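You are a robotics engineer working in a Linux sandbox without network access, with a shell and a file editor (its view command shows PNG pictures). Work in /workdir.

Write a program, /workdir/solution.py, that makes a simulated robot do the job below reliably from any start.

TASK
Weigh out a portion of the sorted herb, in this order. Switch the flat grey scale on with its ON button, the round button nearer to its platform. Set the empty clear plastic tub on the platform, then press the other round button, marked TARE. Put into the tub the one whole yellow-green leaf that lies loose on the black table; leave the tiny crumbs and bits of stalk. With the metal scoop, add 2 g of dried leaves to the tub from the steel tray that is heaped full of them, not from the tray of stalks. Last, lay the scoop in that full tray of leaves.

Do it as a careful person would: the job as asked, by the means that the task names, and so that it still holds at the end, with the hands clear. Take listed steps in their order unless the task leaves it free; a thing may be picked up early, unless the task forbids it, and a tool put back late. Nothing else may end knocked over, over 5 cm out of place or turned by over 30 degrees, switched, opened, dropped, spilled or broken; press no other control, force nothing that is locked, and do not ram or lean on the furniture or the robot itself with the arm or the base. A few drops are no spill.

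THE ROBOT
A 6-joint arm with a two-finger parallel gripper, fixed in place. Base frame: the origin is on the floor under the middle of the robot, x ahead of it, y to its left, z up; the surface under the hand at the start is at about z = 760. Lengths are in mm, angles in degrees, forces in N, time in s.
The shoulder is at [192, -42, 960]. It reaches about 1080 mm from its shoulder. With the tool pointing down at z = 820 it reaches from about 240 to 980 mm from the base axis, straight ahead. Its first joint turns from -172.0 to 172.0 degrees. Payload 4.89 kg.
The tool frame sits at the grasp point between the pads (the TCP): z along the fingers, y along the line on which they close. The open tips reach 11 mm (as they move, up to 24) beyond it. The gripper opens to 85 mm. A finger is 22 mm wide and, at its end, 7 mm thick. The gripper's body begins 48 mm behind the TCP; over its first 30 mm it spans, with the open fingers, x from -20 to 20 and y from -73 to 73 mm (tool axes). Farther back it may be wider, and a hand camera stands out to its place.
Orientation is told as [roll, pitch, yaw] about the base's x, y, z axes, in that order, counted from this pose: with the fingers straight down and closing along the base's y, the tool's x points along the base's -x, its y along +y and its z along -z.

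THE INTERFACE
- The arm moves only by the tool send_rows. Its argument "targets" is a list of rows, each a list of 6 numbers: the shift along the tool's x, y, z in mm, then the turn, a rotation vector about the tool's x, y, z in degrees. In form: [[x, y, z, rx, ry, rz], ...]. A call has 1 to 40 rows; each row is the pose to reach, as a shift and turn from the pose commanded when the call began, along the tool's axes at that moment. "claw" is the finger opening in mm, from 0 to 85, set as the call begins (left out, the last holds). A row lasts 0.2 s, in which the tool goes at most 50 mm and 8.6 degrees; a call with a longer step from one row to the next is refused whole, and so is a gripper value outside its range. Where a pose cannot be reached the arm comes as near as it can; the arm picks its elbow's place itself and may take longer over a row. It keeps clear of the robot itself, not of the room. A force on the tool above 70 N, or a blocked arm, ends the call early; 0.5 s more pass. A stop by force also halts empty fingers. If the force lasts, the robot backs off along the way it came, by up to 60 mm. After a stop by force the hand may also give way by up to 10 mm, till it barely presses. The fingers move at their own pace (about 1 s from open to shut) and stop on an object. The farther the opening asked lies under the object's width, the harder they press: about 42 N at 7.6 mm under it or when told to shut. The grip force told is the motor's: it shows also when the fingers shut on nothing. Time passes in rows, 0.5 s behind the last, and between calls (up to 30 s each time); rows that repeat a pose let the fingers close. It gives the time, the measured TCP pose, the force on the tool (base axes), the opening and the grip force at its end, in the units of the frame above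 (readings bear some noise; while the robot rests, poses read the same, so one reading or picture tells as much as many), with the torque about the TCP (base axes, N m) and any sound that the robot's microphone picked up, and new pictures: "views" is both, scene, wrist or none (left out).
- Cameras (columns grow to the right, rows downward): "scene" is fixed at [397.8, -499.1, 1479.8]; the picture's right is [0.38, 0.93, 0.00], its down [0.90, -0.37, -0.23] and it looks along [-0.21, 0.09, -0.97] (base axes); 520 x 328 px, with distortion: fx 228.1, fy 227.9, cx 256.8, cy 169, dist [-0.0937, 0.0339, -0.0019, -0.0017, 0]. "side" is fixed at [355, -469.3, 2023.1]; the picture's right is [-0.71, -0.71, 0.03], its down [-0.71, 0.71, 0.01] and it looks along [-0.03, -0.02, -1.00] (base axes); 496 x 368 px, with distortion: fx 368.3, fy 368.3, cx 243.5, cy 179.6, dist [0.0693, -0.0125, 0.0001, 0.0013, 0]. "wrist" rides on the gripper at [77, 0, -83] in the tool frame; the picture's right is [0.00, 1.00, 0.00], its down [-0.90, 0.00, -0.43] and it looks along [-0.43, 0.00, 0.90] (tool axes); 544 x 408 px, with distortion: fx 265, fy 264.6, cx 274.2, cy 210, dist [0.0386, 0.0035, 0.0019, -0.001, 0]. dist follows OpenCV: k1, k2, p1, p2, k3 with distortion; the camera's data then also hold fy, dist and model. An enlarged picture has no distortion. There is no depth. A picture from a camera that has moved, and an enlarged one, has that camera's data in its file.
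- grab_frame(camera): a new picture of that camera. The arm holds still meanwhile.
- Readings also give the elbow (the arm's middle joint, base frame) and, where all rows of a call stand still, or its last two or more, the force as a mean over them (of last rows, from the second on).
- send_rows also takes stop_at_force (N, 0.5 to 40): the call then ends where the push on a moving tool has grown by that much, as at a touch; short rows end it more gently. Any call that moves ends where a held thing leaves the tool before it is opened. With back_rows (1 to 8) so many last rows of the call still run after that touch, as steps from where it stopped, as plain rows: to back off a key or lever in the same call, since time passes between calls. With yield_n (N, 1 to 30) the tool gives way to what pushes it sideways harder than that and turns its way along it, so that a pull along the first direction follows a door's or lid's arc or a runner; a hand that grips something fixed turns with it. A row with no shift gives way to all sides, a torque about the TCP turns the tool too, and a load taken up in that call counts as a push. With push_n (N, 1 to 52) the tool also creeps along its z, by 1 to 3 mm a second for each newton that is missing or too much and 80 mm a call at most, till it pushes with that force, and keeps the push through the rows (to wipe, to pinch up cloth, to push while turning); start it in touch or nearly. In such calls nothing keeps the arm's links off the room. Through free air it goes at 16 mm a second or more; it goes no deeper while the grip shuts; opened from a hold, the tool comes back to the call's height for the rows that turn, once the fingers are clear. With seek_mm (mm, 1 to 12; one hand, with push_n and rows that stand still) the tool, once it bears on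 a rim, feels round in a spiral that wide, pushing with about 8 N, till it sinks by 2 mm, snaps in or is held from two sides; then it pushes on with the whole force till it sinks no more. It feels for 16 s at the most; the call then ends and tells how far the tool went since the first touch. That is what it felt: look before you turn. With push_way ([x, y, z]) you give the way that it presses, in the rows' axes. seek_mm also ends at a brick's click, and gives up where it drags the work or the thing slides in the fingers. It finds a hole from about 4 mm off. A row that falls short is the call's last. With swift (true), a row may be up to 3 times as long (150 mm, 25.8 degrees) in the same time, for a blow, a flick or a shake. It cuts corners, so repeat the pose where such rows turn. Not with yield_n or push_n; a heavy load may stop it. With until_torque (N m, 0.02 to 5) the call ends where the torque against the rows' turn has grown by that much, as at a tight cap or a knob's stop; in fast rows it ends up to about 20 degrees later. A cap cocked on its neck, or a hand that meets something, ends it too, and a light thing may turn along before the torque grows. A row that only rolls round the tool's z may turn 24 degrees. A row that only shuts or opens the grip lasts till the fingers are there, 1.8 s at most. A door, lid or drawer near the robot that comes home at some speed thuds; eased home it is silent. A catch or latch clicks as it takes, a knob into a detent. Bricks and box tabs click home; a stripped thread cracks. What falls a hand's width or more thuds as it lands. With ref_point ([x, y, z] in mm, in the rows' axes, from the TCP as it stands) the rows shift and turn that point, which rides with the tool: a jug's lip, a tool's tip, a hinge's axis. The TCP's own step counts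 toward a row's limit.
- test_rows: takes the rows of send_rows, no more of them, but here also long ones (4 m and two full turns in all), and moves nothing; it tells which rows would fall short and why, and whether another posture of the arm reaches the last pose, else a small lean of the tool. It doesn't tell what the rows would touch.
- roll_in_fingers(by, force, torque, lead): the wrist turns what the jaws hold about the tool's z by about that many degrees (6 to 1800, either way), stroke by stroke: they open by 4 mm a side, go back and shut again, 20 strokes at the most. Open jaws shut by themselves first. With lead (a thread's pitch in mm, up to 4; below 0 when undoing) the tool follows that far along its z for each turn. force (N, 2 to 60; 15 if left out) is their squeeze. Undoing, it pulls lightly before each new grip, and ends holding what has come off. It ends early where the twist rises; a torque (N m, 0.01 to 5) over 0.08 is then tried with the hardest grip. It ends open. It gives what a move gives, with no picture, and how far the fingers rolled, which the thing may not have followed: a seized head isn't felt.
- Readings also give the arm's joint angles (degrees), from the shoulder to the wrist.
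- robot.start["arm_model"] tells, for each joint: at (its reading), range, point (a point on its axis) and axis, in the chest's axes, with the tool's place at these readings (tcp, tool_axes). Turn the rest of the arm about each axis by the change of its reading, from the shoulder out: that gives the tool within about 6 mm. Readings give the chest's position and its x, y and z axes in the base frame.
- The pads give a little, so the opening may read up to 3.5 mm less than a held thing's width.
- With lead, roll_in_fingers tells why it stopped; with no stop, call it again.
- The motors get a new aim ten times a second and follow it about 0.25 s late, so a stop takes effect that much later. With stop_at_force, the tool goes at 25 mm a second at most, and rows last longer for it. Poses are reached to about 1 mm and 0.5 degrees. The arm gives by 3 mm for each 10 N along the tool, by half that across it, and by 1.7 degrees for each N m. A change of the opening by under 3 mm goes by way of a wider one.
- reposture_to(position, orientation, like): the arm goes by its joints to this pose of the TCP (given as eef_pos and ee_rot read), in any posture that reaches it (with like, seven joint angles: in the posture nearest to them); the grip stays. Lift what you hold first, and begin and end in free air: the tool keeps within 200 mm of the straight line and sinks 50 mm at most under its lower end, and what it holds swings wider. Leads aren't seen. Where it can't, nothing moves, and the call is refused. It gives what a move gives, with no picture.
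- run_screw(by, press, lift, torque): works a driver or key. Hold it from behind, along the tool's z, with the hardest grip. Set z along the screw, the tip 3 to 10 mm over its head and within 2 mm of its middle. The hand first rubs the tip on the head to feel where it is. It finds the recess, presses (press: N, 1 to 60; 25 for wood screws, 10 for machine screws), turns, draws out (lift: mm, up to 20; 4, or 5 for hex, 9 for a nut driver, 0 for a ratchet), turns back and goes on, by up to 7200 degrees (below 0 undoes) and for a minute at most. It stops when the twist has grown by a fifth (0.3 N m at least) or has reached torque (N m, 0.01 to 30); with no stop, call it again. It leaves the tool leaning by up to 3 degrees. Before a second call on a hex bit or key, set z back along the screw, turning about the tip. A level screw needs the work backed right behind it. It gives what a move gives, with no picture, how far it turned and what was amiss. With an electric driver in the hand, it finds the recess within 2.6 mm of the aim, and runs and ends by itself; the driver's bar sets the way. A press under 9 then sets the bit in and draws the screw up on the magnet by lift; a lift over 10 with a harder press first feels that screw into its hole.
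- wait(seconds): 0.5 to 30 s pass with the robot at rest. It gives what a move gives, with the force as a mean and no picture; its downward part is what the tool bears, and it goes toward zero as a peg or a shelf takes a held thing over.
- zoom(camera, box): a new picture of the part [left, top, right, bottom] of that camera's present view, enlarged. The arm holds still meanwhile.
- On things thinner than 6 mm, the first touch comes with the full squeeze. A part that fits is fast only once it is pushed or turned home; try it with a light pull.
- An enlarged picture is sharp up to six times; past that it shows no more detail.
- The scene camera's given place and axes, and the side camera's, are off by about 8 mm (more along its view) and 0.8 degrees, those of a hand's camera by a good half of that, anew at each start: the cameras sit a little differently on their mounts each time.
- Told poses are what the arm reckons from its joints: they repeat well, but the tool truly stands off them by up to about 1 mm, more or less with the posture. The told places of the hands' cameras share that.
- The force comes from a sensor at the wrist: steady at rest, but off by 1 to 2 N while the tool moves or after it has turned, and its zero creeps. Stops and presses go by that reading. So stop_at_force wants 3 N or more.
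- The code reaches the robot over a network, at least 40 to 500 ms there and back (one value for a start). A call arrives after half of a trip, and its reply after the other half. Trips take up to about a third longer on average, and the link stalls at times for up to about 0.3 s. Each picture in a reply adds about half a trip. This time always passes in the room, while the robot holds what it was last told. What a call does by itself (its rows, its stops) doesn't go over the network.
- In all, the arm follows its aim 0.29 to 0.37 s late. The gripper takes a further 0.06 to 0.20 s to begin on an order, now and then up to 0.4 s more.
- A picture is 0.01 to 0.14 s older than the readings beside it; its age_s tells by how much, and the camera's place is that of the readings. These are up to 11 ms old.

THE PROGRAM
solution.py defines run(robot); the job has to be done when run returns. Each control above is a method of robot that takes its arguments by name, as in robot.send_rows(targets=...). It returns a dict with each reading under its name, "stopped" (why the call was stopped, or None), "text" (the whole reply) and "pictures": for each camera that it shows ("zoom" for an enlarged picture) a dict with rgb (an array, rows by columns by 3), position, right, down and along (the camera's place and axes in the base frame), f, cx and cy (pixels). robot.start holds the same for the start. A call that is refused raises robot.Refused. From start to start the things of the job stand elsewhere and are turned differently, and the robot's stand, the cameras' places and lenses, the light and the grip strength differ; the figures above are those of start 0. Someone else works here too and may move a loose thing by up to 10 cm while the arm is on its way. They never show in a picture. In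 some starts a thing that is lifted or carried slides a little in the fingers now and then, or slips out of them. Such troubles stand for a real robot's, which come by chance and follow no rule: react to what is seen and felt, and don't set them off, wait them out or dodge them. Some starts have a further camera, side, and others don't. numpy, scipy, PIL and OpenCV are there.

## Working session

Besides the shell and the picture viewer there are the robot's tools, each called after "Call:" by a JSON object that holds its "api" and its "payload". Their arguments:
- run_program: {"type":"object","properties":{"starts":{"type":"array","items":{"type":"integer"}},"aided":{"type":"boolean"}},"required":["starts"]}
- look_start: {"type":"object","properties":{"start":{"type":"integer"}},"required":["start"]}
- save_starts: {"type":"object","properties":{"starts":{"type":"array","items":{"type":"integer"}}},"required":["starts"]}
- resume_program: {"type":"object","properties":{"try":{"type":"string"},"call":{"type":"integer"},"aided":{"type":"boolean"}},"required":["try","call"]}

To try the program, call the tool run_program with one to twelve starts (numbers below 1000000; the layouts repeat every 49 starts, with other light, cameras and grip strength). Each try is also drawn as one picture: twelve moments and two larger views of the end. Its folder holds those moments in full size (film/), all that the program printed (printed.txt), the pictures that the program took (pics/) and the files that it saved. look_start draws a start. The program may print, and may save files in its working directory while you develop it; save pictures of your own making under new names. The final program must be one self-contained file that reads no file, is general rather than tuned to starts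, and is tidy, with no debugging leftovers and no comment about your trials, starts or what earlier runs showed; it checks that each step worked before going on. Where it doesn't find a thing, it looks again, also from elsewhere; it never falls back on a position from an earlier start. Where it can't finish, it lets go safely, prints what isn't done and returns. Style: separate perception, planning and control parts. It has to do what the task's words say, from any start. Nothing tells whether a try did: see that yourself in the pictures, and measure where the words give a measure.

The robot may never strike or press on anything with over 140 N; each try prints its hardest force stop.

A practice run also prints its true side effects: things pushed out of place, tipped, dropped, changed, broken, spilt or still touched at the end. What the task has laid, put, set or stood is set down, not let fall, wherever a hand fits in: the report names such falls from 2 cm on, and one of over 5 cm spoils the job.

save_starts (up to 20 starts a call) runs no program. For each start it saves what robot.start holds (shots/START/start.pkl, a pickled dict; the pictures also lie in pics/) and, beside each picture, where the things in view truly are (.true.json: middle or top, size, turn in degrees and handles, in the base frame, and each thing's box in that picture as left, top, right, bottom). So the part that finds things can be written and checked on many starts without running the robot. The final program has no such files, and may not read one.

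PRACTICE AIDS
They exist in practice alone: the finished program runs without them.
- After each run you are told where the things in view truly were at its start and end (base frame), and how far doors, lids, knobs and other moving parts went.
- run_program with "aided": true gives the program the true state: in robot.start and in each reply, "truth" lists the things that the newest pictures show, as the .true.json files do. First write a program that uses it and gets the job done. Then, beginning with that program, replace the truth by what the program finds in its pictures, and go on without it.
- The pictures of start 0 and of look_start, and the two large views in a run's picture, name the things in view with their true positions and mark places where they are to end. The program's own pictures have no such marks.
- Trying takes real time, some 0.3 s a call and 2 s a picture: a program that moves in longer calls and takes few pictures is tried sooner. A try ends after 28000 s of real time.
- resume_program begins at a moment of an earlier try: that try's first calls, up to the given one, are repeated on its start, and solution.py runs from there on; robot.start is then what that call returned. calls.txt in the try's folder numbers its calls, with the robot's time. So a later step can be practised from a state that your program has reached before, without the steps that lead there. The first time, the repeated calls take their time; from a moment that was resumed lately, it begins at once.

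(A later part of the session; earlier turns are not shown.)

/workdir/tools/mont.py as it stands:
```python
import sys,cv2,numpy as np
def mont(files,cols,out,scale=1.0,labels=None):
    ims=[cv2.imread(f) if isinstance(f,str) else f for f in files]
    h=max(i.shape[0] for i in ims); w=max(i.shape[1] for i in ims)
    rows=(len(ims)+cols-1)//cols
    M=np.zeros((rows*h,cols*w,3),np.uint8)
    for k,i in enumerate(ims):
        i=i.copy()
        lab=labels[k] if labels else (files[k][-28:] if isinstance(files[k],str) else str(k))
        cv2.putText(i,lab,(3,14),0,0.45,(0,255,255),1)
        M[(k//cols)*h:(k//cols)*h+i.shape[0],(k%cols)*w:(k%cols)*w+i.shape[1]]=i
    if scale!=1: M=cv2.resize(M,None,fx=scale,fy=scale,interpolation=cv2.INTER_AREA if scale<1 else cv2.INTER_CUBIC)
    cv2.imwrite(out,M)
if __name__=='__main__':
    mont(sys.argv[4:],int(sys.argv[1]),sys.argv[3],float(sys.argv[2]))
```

View /workdir/view/a.png

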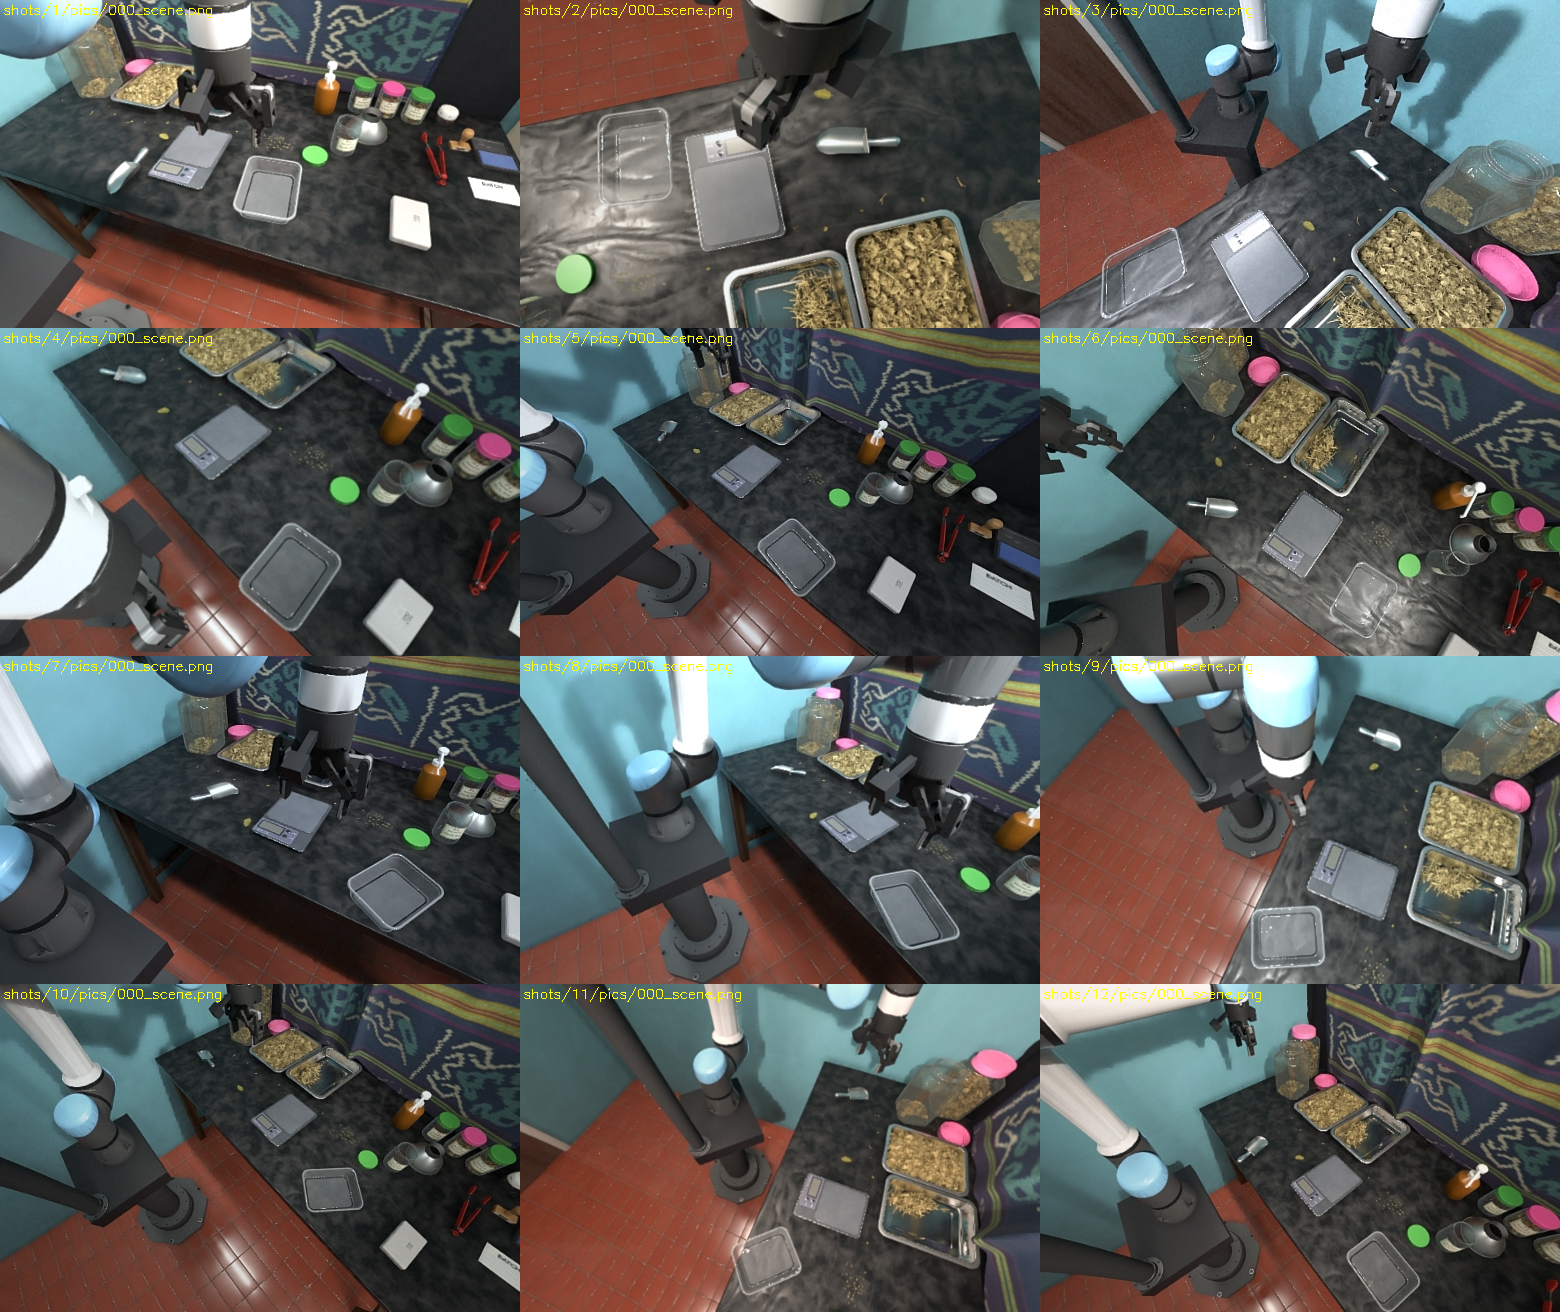

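View /workdir/view/b.png

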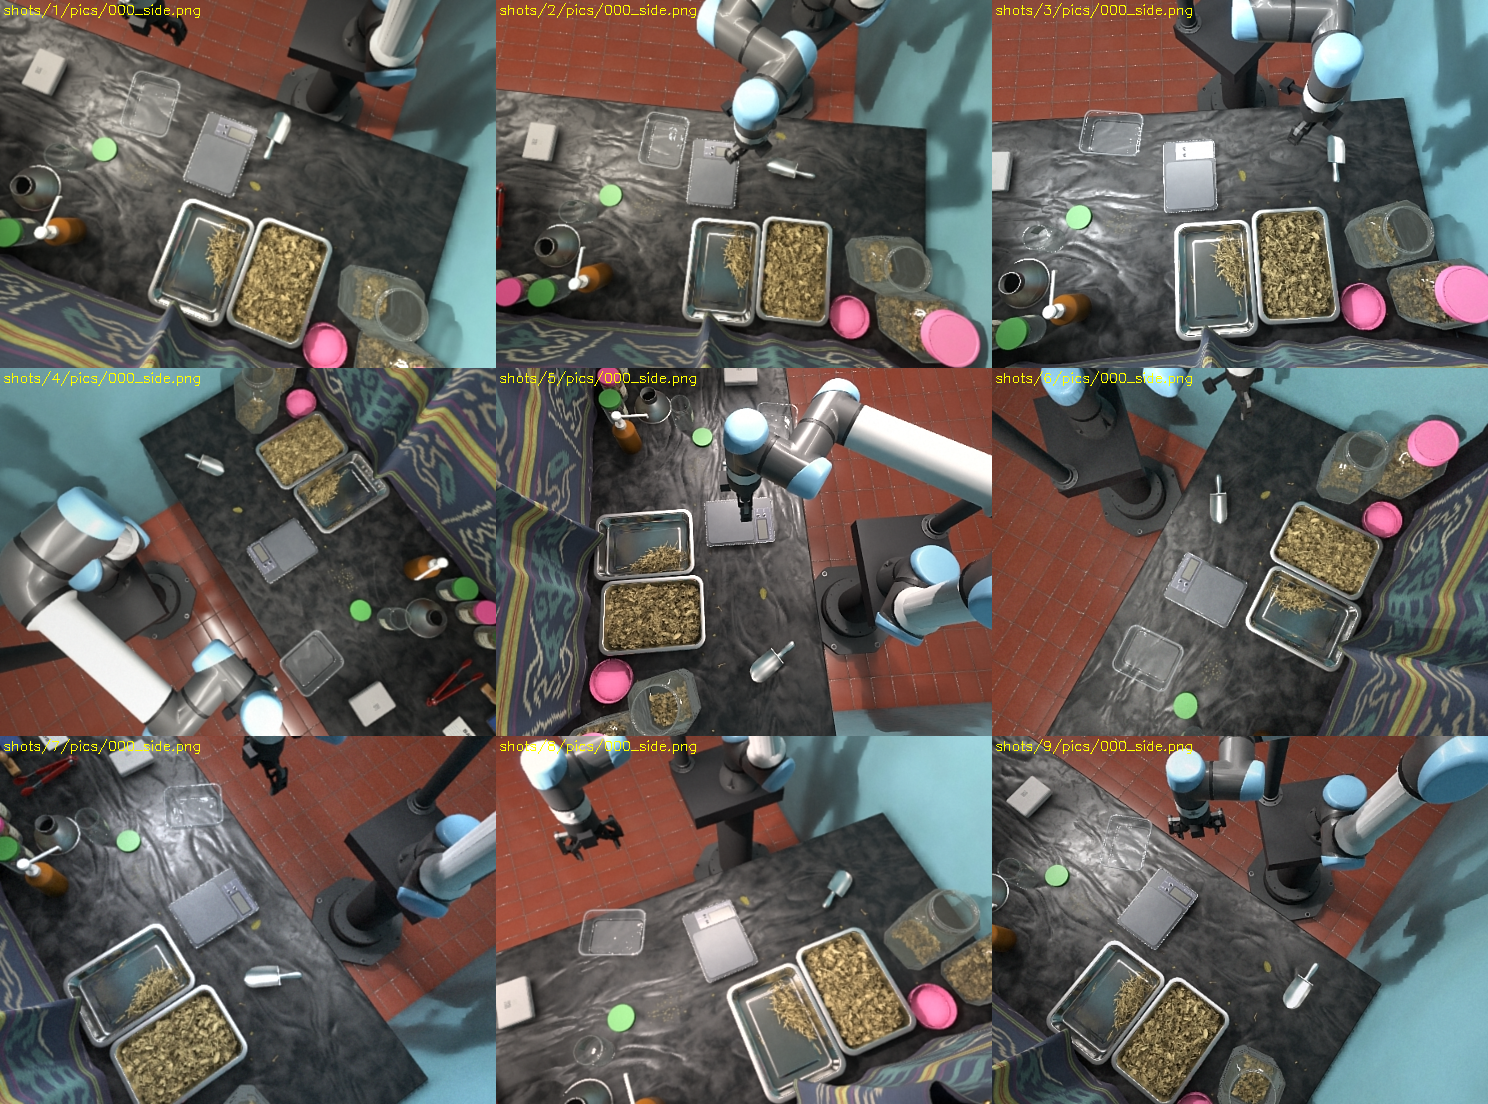

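View /workdir/view/c.png

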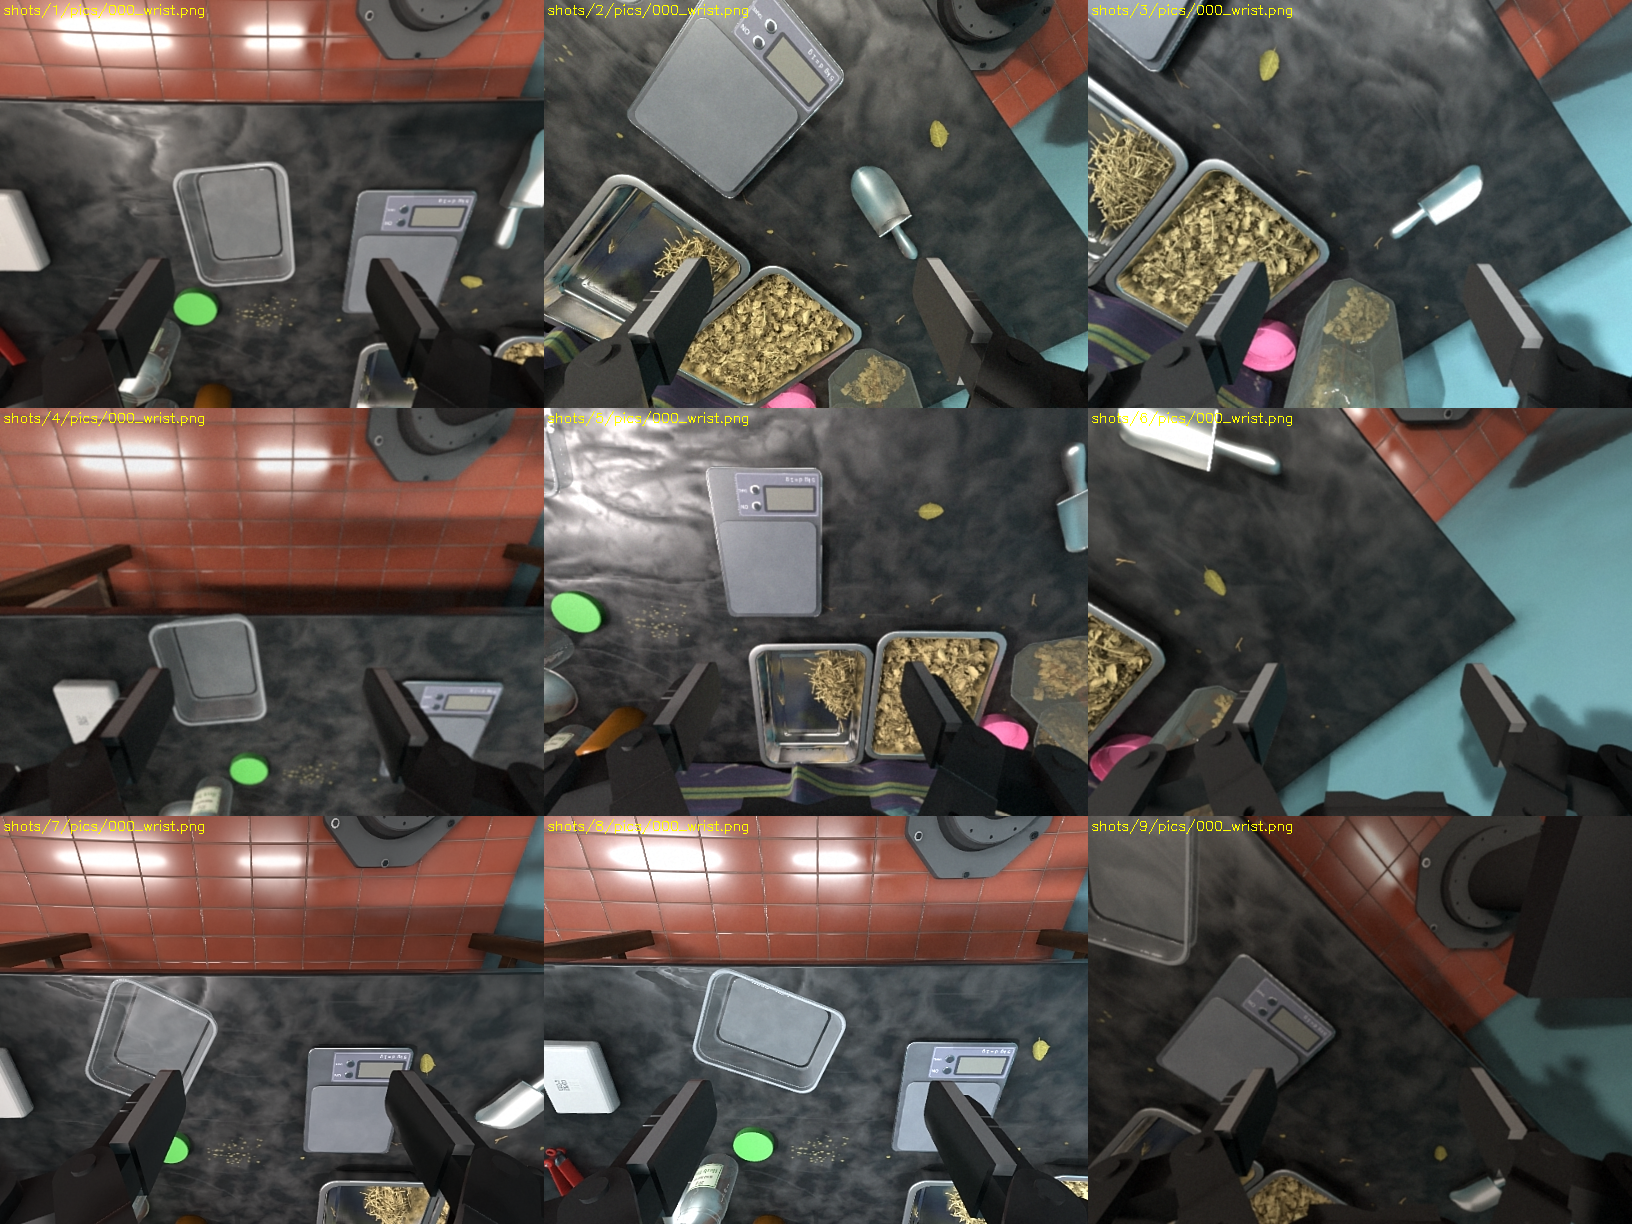

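```bash
cd /workdir; mkdir -p dev; cat > dev/lib0.py <<'E'
import numpy as np, cv2, pickle
from scipy.spatial.transform import Rotation as Rot
R0=np.diag([-1.,1.,-1.])
def rot(ax,deg): return Rot.from_euler(ax,deg,degrees=True).as_matrix()
def pose_of(r): return np.array(r['eef_pos'],float), rot('xyz',r['ee_rot'])@R0
def toolR(xdir_deg, lean=0.0, roll=0.0):
    # tool x (camera side) points along azimuth xdir; lean>0: fingers point toward the camera side
    return rot('z',xdir_deg+180)@R0@rot('y',lean)@rot('x',roll)
class Arm:
    def __init__(s,robot):
        s.robot=robot; s.last=robot.start; s.p,s.R=pose_of(robot.start); s.truth={}; s.note(robot.start)
    def note(s,r):
        tr=r.get('truth')
        if tr:
            if isinstance(tr,dict): tr=tr.get('things',tr)
            for t in tr:
                s.truth[t['name']+('_top' if 'top' in t else '')]=t
    def rows(s,way,speed=40,turn=7):
        out=[];p,R=s.p,s.R
        for q,Q in way:
            q=np.array(q,float)
            rv=Rot.from_matrix(R.T@Q).as_rotvec()
            n=max(1,int(np.ceil(max(np.linalg.norm(q-p)/speed,np.degrees(np.linalg.norm(rv))/turn)-1e-6)))
            for k in range(1,n+1): out.append((p+(q-p)*k/n,R@Rot.from_rotvec(rv*k/n).as_matrix()))
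            p,R=q,Q
        return out
    def send(s,poses,**kw):
        views=kw.pop('views',None)
        for i in range(0,len(poses),40):
            ch=poses[i:i+40]
            T=[list(s.R.T@(q-s.p))+list(Rot.from_matrix(s.R.T@Q).as_rotvec(degrees=True)) for q,Q in ch]
            k=dict(kw)
            if views and i+40>=len(poses): k['views']=views
            r=s.robot.send_rows(targets=[[float(v) for v in t] for t in T],**k)
            s.last=r; s.note(r)
            if r['stopped']:
                s.p,s.R=pose_of(r); print('STOPPED',r['stopped'],r['eef_pos'],r['wrist_force']); return r
            s.p,s.R=ch[-1]
            mp,mR=pose_of(r)
            e=np.linalg.norm(mp-s.p); a=np.degrees(Rot.from_matrix(mR.T@s.R).magnitude())
            if e>3 or a>1.5: print('OFF',e,a,r['text'])
        return r
    def go(s,p,R=None,speed=40,turn=7,**kw):
        return s.send(s.rows([(p,s.R if R is None else R)],speed,turn),**kw)
    def hold(s,n=1,**kw): return s.send([(s.p,s.R)]*n,**kw)
    def look(s,at,xdir,dist,lean=25.5,**kw):
        R=toolR(xdir,lean); al=R@np.array([-.43,0,.903])
        return s.go(np.array(at)-al*dist-R@np.array([77,0,-83]),R,views='wrist',**kw)
E
cat > dev/e1.py <<'E'
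def run(robot):
    a=Arm(robot); print(robot.start.keys()); print(robot.start['truth'])
    T=a.truth
    sc=np.array(T['kitchen scale']['centre']); ty=T['kitchen scale']['yaw']+90
    a.go(a.p+[0,0,60])
    r=a.look(sc,ty+180,330); print(r['text']); print(r.keys())
    r=a.look(T['scale power button']['centre'],ty+180,200)
    z=robot.zoom(camera='wrist',box=[200,130,420,290]); print(z['text'], {k:v for k,v in z['pictures']['zoom'].items() if k!='rgb'}, z['pictures']['zoom']['rgb'].shape)
    a.go(a.p+[0,0,60])
    r=a.look(T['weighing tub']['centre'],ty+180,300)
    r=a.look(T['stemmed leaf']['centre'],ty+180,200)
    robot.zoom(camera='wrist',box=[220,170,330,250])
    r=a.look(T['tea scoop']['centre'],ty+180,220)
    r=a.look(T['tea scoop']['centre'],T['tea scoop']['yaw']+90 if abs((T['tea scoop']['yaw']+90-ty)%360-180)<90 else T['tea scoop']['yaw']-90,220,lean=-15)
    a.go(a.p+[0,0,100])
    r=a.look(T['herb tray']['centre'],ty+180,330,lean=10)
    robot.zoom(camera='wrist',box=[200,130,420,290])
    print(r['text'])
E
cat dev/lib0.py dev/e1.py > solution.py
```

```text
(no output)
```

Call:
{"api": "run_program", "payload": {"starts": [5], "aided": true}}

```text
start 5: the program ran to its end; ended at 24 s after 13 calls; force stops 0; side effects: none; picture: runs/003_start5/film.png
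truly, at the start (base frame, mm): scale power button middle [483.0, -265.0, 777.0], slid to -0.0 (shut 0.0, open 2.0); weighing tub middle [392.0, -594.0, 782.0], turned -11.0 degrees; scale platform top [581.0, -250.0, 781.0], turned -90.0 degrees; scale tare button middle [462.0, -265.0, 777.0], slid to -0.0 (shut 0.0, open 2.0); stemmed leaf middle [491.0, -1.0, 763.0], turned 90.0 degrees; tea scoop middle [482.0, 206.0, 777.0], turned -146.0 degrees; herb tray middle [841.0, 44.0, 782.0], turned -90.0 degrees; herb tray top [841.0, 44.0, 763.0], turned -90.0 degrees; kitchen scale middle [550.0, -250.0, 770.0], turned -90.0 degrees
truly, at the end (base frame, mm): weighing tub middle [392.0, -594.0, 782.0], turned -11.0 degrees; scale platform top [581.0, -250.0, 781.0], turned -90.0 degrees; stemmed leaf middle [491.0, -1.0, 763.0], turned 90.0 degrees; tea scoop middle [482.0, 206.0, 777.0], turned -146.0 degrees; herb tray middle [841.0, 44.0, 782.0], turned -90.0 degrees; herb tray top [841.0, 44.0, 763.0], turned -90.0 degrees; leaf jar middle [788.0, 291.0, 886.0], turned -78.0 degrees; leaf crumb middle [652.0, -10.0, 761.0], turned 70.0 degrees; leaf crumb middle [658.0, 120.0, 761.0], turned 10.0 degrees; stalk end middle [639.0, 41.0, 761.0], turned -55.0 degrees; leaf crumb middle [695.0, 175.0, 761.0], turned -70.0 degrees; leaf crumb middle [672.0, -90.0, 761.0], turned -40.0 degrees; leaf crumb middle [897.0, 235.0, 761.0], turned -80.0 degrees; stalk tray middle [866.0, -186.0, 782.0], turned -90.0 degrees; screw lid middle [969.0, 226.0, 772.0], turned -60.0 degrees; stalk end middle [640.0, 214.0, 761.0], turned 10.0 degrees
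truly, parts that move: scale power button slides from 0 (shut) to 2 (open) mm: -0 at the start, -0 to -0 on the way, -0 at the end; scale tare button slides from 0 (shut) to 2 (open) mm: -0 at the start, -0 to -0 on the way, -0 at the end
hut_open': [0.0, 2.0]}, {'name': 'weighing tub', 'centre': [392.0, -594.0, 782.0], 'size': [148.0, 188.0, 44.0], 'yaw': -11.0, 'tilt': 0, 'foot_top_z': [760.0, 804.0]}, {'name': 'scale platform', 'top': [581.0, -250.0, 781.0], 'size': [144.0, 150.0], 'yaw': -90.0}, {'name': 'scale tare button', 'centre': [462.0, -265.0, 777.0], 'handles': [[462.0, -265.0, 779.0]], 'moves': 'slides', 'axis': [0.0, 0.0, -1.0], 'now': -0.0, 'shut_open': [0.0, 2.0]}, {'name': 'stemmed leaf', 'centre': [491.0, -1.0, 763.0], 'size': [44.0, 26.0, 6.0], 'yaw': 90.0, 'tilt': 0, 'foot_top_z': [760.0, 766.0]}, {'name': 'tea scoop', 'centre': [482.0, 206.0, 777.0], 'size': [169.0, 59.0, 35.0], 'yaw': -146.0, 'tilt': 0, 'foot_top_z': [760.0, 795.0], 'handles': [[439.0, 179.0, 780.0]]}, {'name': 'herb tray', 'centre': [841.0, 44.0, 782.0], 'size': [226.0, 320.0, 45.0], 'yaw': -90.0, 'tilt': 0, 'foot_top_z': [760.0, 805.0]}, {'name': 'herb tray', 'top': [841.0, 44.0, 763.0], 'size': [170.0, 264.0], 'yaw': -90.0}, {'name': 'kitchen scale', 'centre': [550.0, -250.0, 770.0], 'size': [164.0, 232.0, 21.0], 'yaw': -90.0, 'tilt': 0, 'foot_top_z': [760.0, 781.0]}]
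time_s: 3.1
eef_pos: [584.0, -250.9, 992.4]
ee_rot: [0.1, 25.3, -0.2]
wrist_force: [0.4, 1.0, -1.1]
moment: [-0.14, 0.14, 0.05]
width: 85.2
gripper_force: 0.0
joint angles: [-33.3, 26.3, 0.0, 77.3, 82.1, 103.4, -30.5]
elbow: [222.0, -97.8, 1340.9]
joints allow a turn about the tool's z of: [200.0, -140.0]
chest position: [0.2, -0.0, 960.0]
chest axes: [[1.0, 0.0, -0.0001], [0.0, 1.0, 0.0], [0.0001, 0.0, 1.0]]
dict_keys(['stopped', 'text', 'time_s', 'eef_pos', 'ee_rot', 'wrist_force', 'moment', 'width', 'gripper_force', 'joint angles', 'elbow', "joints allow a turn about the tool's z of", 'chest position', 'chest axes', 'truth', 'pictures'])
2.49 times; it has an f, cx and cy of its own {'position': array([ 483.3, -265.7,  977.6]), 'right': array([ 5.1e-03,  1.0e+00, -1.0e-04]), 'down': array([ 1.    , -0.0051,  0.0052]), 'along': array([ 5.2e-03, -1.0e-04, -1.0e+00]), 'f': 660.5, 'cx': 184.1, 'cy': 205.1, 'age_s': 0.047} (410, 544, 3)
time_s: 23.1
eef_pos: [814.2, 43.8, 1005.4]
ee_rot: [0.1, 10.2, 0.1]
wrist_force: [0.6, 0.4, -0.8]
moment: [-0.04, 0.1, 0.01]
width: 85.2
gripper_force: 0.1
joint angles: [-6.5, 44.2, 0.0, 46.4, 80.4, 91.1, -6.6]
elbow: [354.7, -27.0, 1265.0]
joints allow a turn about the tool's z of: [180.0, -160.0]
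chest position: [0.1, -0.0, 960.0]
chest axes: [[1.0, -0.0001, 0.0], [0.0001, 1.0, 0.0], [0.0, 0.0, 1.0]]
```

```bash
cd /workdir; ls runs/003_start5 runs/003_start5/pics; cat runs/003_start5/calls.txt | cut -c1-200; python3 tools/mont.py 3 1 view/a.png runs/003_start5/pics/00[1-9]*.png runs/003_start5/pics/01*.png
```

```text
runs/003_start5:
calls.txt
film
film.png
pics
printed.txt
solution.py

runs/003_start5/pics:
000_scene.json
000_scene.png
000_side.json
000_side.png
000_wrist.json
000_wrist.png
002_wrist.json
002_wrist.png
003_wrist.json
003_wrist.png
004_zoom.json
004_zoom.png
007_wrist.json
007_wrist.png
008_wrist.json
008_wrist.png
010_zoom.json
010_zoom.png
011_wrist.json
011_wrist.png
012_wrist.json
012_wrist.png
015_wrist.json
015_wrist.png
016_zoom.json
016_zoom.png
1 1.1 s send_rows
2 3.1 s send_rows
3 4.8 s send_rows
4 5.1 s zoom
5 6.6 s send_rows
6 9.2 s send_rows
7 13.3 s send_rows
8 13.6 s zoom
9 15.7 s send_rows
10 18.6 s send_rows
11 20.1 s send_rows
12 23.1 s send_rows
13 23.4 s zoom
```

View /workdir/view/a.png

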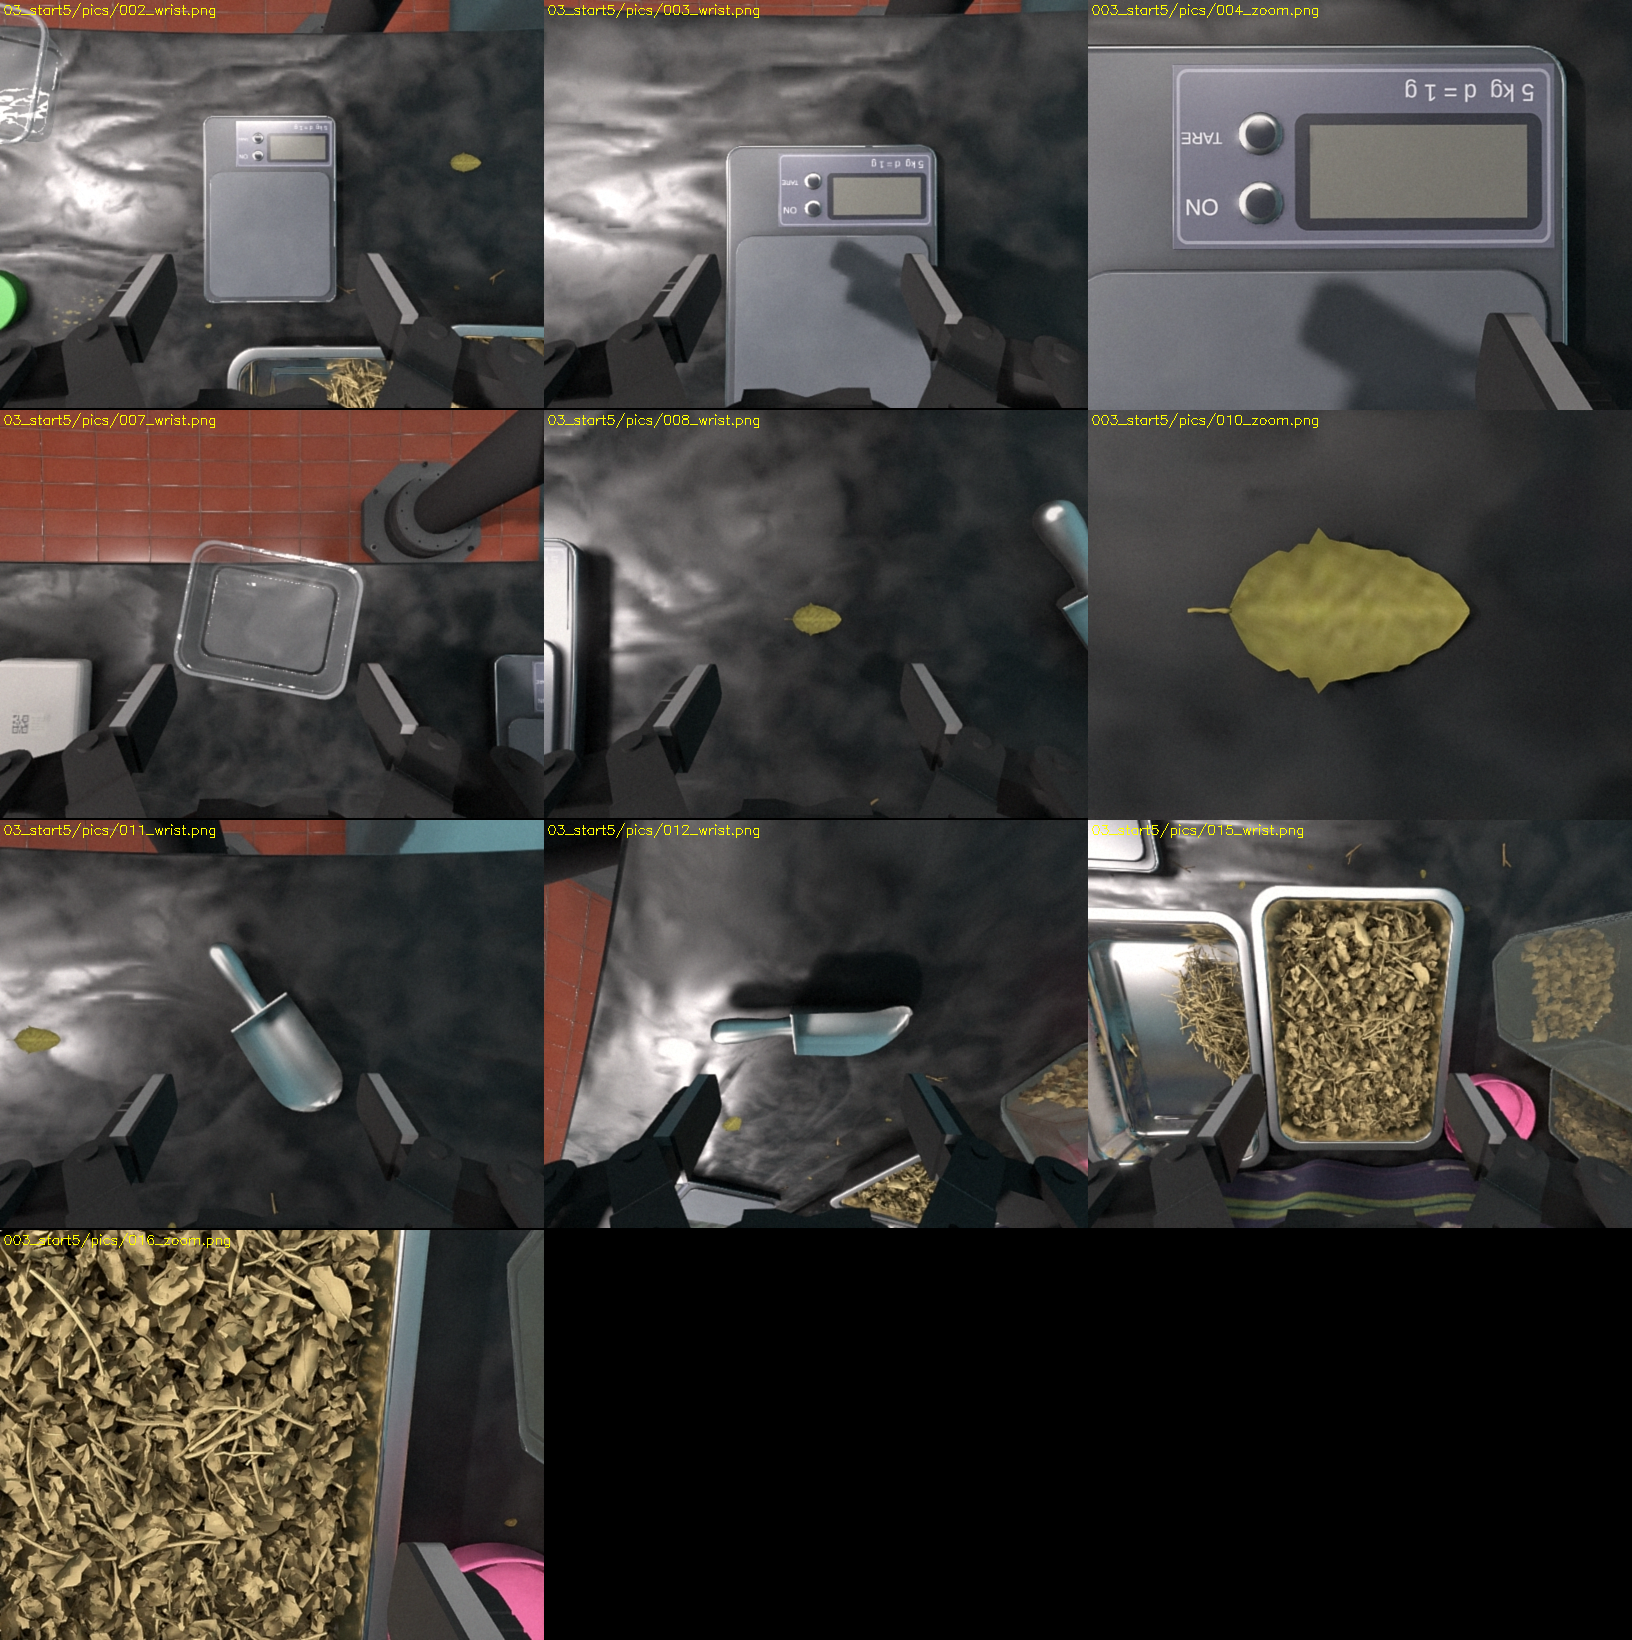

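```bash
cd /workdir; cat > dev/e2.py <<'E'
def d2(a): return np.array([np.cos(np.radians(a)),np.sin(np.radians(a)),0])
def wrap(a): return (a+180)%360-180
def brief(r,t=''): print(t,r['time_s'],r['eef_pos'],r['ee_rot'],'F',r['wrist_force'],'w',r['width'],r['gripper_force'],r['stopped'],[l for l in r['text'].split('\n') if 'sound' in l or 'hear' in l])
def run(robot):
    a=Arm(robot); T=a.truth
    sc=np.array(T['kitchen scale']['centre']); ty=T['kitchen scale']['yaw']+90
    on=np.array(T['scale power button']['handles'][0]); ta=np.array(T['scale tare button']['handles'][0])
    disp=(on+ta)/2+d2(ty+90)*48
    def show():
        a.look(disp,ty+180,200); robot.zoom(camera='wrist',box=[214,165,334,255])
    def press(b):
        a.go(b+[0,0,70],toolR(ty+90),claw=0)
        brief(a.go(b+[0,0,32],views='wrist'))
        r=a.go(b+[0,0,15],speed=2,stop_at_force=6); brief(r,'press'); print(r['text'])
        brief(a.go(b+[0,0,120]))
    press(on); show()
    tub=np.array(T['weighing tub']['centre']); yaw=T['weighing tub']['yaw']
    n=yaw if abs(wrap(yaw-ty-180))<90 else yaw+180
    print('n',n)
    g=tub+d2(n)*65; g[2]=806
    a.go(g+[0,0,120],toolR(n-90 if wrap(n-ty)>0 else n+90),claw=40)
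    brief(a.go(g,speed=15,views='both'))
    brief(a.hold(5,claw=0,views='both'),'grip')
    print(T['weighing tub'])
    brief(a.go(g+[0,0,80],speed=15,views='both'),'lift'); print(T['weighing tub'])
    top=np.array(T['scale platform_top']['top'])
    Rz=rot('z',wrap(ty+180-n)); g2=top+d2(ty+180)*65; g2[2]=806+21
    a.go(g2+[0,0,59],Rz@a.R,speed=30)
    brief(a.go(g2+[0,0,8],speed=15,views='both'))
    print(T['weighing tub'])
    brief(a.go(g2+[0,0,-5],speed=2,stop_at_force=3,views='both'),'down');print(T['weighing tub'])
    brief(a.hold(4,claw=30,views='both'));print(T['weighing tub'])
    a.go(a.p+[0,0,90]); show()
    press(ta); show()
    lf=np.array(T['stemmed leaf']['centre']); yaw=T['stemmed leaf']['yaw']
    n=yaw if abs(wrap(yaw-ty-180))<=90 else yaw+180
    a.go(lf+[0,0,150],toolR(n),claw=40)
    a.go(lf+[0,0,30],views='wrist')
    r=a.go(lf+[0,0,10],speed=2,stop_at_force=4); brief(r,'table')
    a.go(a.p+[0,0,3])
    for w in (30,24,20): brief(a.hold(3,claw=w,views='wrist'),'leaf')
    brief(a.go(lf+[0,0,150],speed=20,views='wrist')); print(T['stemmed leaf'])
    a.go(top+[0,0,130],toolR(ty+180))
    brief(a.go(top+[0,0,31],speed=15,views='wrist'))
    brief(a.hold(4,claw=40,views='wrist'))
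    a.go(a.p+[0,0,100]); show()
    print(T)
E
cat dev/lib0.py dev/e2.py > solution.py
```

```text
(no output)
```

Call:
{"api": "run_program", "payload": {"starts": [5], "aided": true}}

```text
start 5: the program ran to its end; ended at 79 s after 37 calls; force stops 0; side effects: none; picture: runs/004_start5/film.png
truly, at the start (base frame, mm): scale power button middle [483.0, -265.0, 777.0], slid to -0.0 (shut 0.0, open 2.0); weighing tub middle [392.0, -594.0, 782.0], turned -11.0 degrees; scale platform top [581.0, -250.0, 781.0], turned -90.0 degrees; scale tare button middle [462.0, -265.0, 777.0], slid to -0.0 (shut 0.0, open 2.0); stemmed leaf middle [491.0, -1.0, 763.0], turned 90.0 degrees; tea scoop middle [482.0, 206.0, 777.0], turned -146.0 degrees; herb tray middle [841.0, 44.0, 782.0], turned -90.0 degrees; herb tray top [841.0, 44.0, 763.0], turned -90.0 degrees; kitchen scale middle [550.0, -250.0, 770.0], turned -90.0 degrees
truly, at the end (base frame, mm): scale power button middle [483.0, -265.0, 777.0], slid to -0.0 (shut 0.0, open 2.0); weighing tub middle [585.0, -251.0, 803.0], turned 0.0 degrees; scale platform top [581.0, -250.0, 781.0], turned -90.0 degrees; scale tare button middle [462.0, -265.0, 777.0], slid to -0.0 (shut 0.0, open 2.0); stemmed leaf middle [582.0, -248.0, 787.0], turned -179.0 degrees; tea scoop middle [482.0, 206.0, 777.0], turned -146.0 degrees; herb tray middle [841.0, 44.0, 782.0], turned -90.0 degrees; herb tray top [841.0, 44.0, 763.0], turned -90.0 degrees; kitchen scale middle [550.0, -250.0, 770.0], turned -90.0 degrees; stalk tray middle [866.0, -186.0, 782.0], turned -90.0 degrees; small screw lid middle [660.0, -590.0, 767.0], turned -90.0 degrees
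truly, parts that move: scale power button slides from 0 (shut) to 2 (open) mm: -0 at the start, -0 to 1.3 on the way, -0 at the end; scale tare button slides from 0 (shut) to 2 (open) mm: -0 at the start, -0 to 1.2 on the way, -0 at the end
79.0]], 'moves': 'slides', 'axis': [0.0, 0.0, -1.0], 'now': -0.0, 'shut_open': [0.0, 2.0]}, 'weighing tub': {'name': 'weighing tub', 'centre': [585.0, -251.0, 803.0], 'size': [148.0, 188.0, 44.0], 'yaw': 0.0, 'tilt': 0, 'foot_top_z': [781.0, 825.0]}, 'scale platform_top': {'name': 'scale platform', 'top': [581.0, -250.0, 781.0], 'size': [144.0, 150.0], 'yaw': -90.0}, 'scale tare button': {'name': 'scale tare button', 'centre': [462.0, -265.0, 777.0], 'handles': [[462.0, -265.0, 779.0]], 'moves': 'slides', 'axis': [0.0, 0.0, -1.0], 'now': -0.0, 'shut_open': [0.0, 2.0]}, 'stemmed leaf': {'name': 'stemmed leaf', 'centre': [582.0, -248.0, 787.0], 'size': [44.0, 26.0, 6.0], 'yaw': -179.0, 'tilt': 0, 'foot_top_z': [784.0, 790.0]}, 'tea scoop': {'name': 'tea scoop', 'centre': [482.0, 206.0, 777.0], 'size': [169.0, 59.0, 35.0], 'yaw': -146.0, 'tilt': 0, 'foot_top_z': [760.0, 795.0], 'handles': [[439.0, 179.0, 780.0]]}, 'herb tray': {'name': 'herb tray', 'centre': [841.0, 44.0, 782.0], 'size': [226.0, 320.0, 45.0], 'yaw': -90.0, 'tilt': 0, 'foot_top_z': [760.0, 805.0]}, 'herb tray_top': {'name': 'herb tray', 'top': [841.0, 44.0, 763.0], 'size': [170.0, 264.0], 'yaw': -90.0}, 'kitchen scale': {'name': 'kitchen scale', 'centre': [550.0, -250.0, 770.0], 'size': [164.0, 232.0, 21.0], 'yaw': -90.0, 'tilt': 0, 'foot_top_z': [760.0, 781.0]}, 'small screw lid': {'name': 'small screw lid', 'centre': [660.0, -590.0, 767.0], 'size': [76.0, 76.0, 14.0], 'yaw': -90.0, 'tilt': 0, 'foot_top_z': [760.0, 774.0]}, 'stalk tray': {'name': 'stalk tray', 'centre':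 [866.0, -186.0, 782.0], 'size': [226.0, 320.0, 45.0], 'yaw': -90.0, 'tilt': 0, 'foot_top_z': [760.0, 805.0]}, 'filter bag pack': {'name': 'filter bag pack', 'centre': [500.0, -850.0, 773.0], 'corners': [[563.0, -811.0, 776.0], [440.0, -806.0, 776.0], [437.0, -890.0, 776.0], [560.0, -894.0, 776.0]], 'top_z': 786.0}, 'open packing jar': {'name': 'open packing jar', 'centre': [725.0, -665.0, 812.0], 'size': [76.0, 76.0, 105.0], 'yaw': -75.0, 'tilt': 0, 'foot_top_z': [760.0, 865.0]}, 'stalk end': {'name': 'stalk end', 'centre': [639.0, 41.0, 761.0], 'size': [24.0, 9.0, 2.0], 'yaw': -55.0, 'tilt': 0, 'foot_top_z': [760.0, 762.0]}, 'leaf crumb': {'name': 'leaf crumb', 'centre': [672.0, -90.0, 761.0], 'size': [10.0, 6.0, 1.0], 'yaw': -40.0, 'tilt': 0, 'foot_top_z': [760.0, 761.0]}, 'leaf jar': {'name': 'leaf jar', 'centre': [788.0, 291.0, 886.0], 'size': [146.0, 146.0, 252.0], 'yaw': -78.0, 'tilt': 0, 'foot_top_z': [760.0, 1012.0]}}
```

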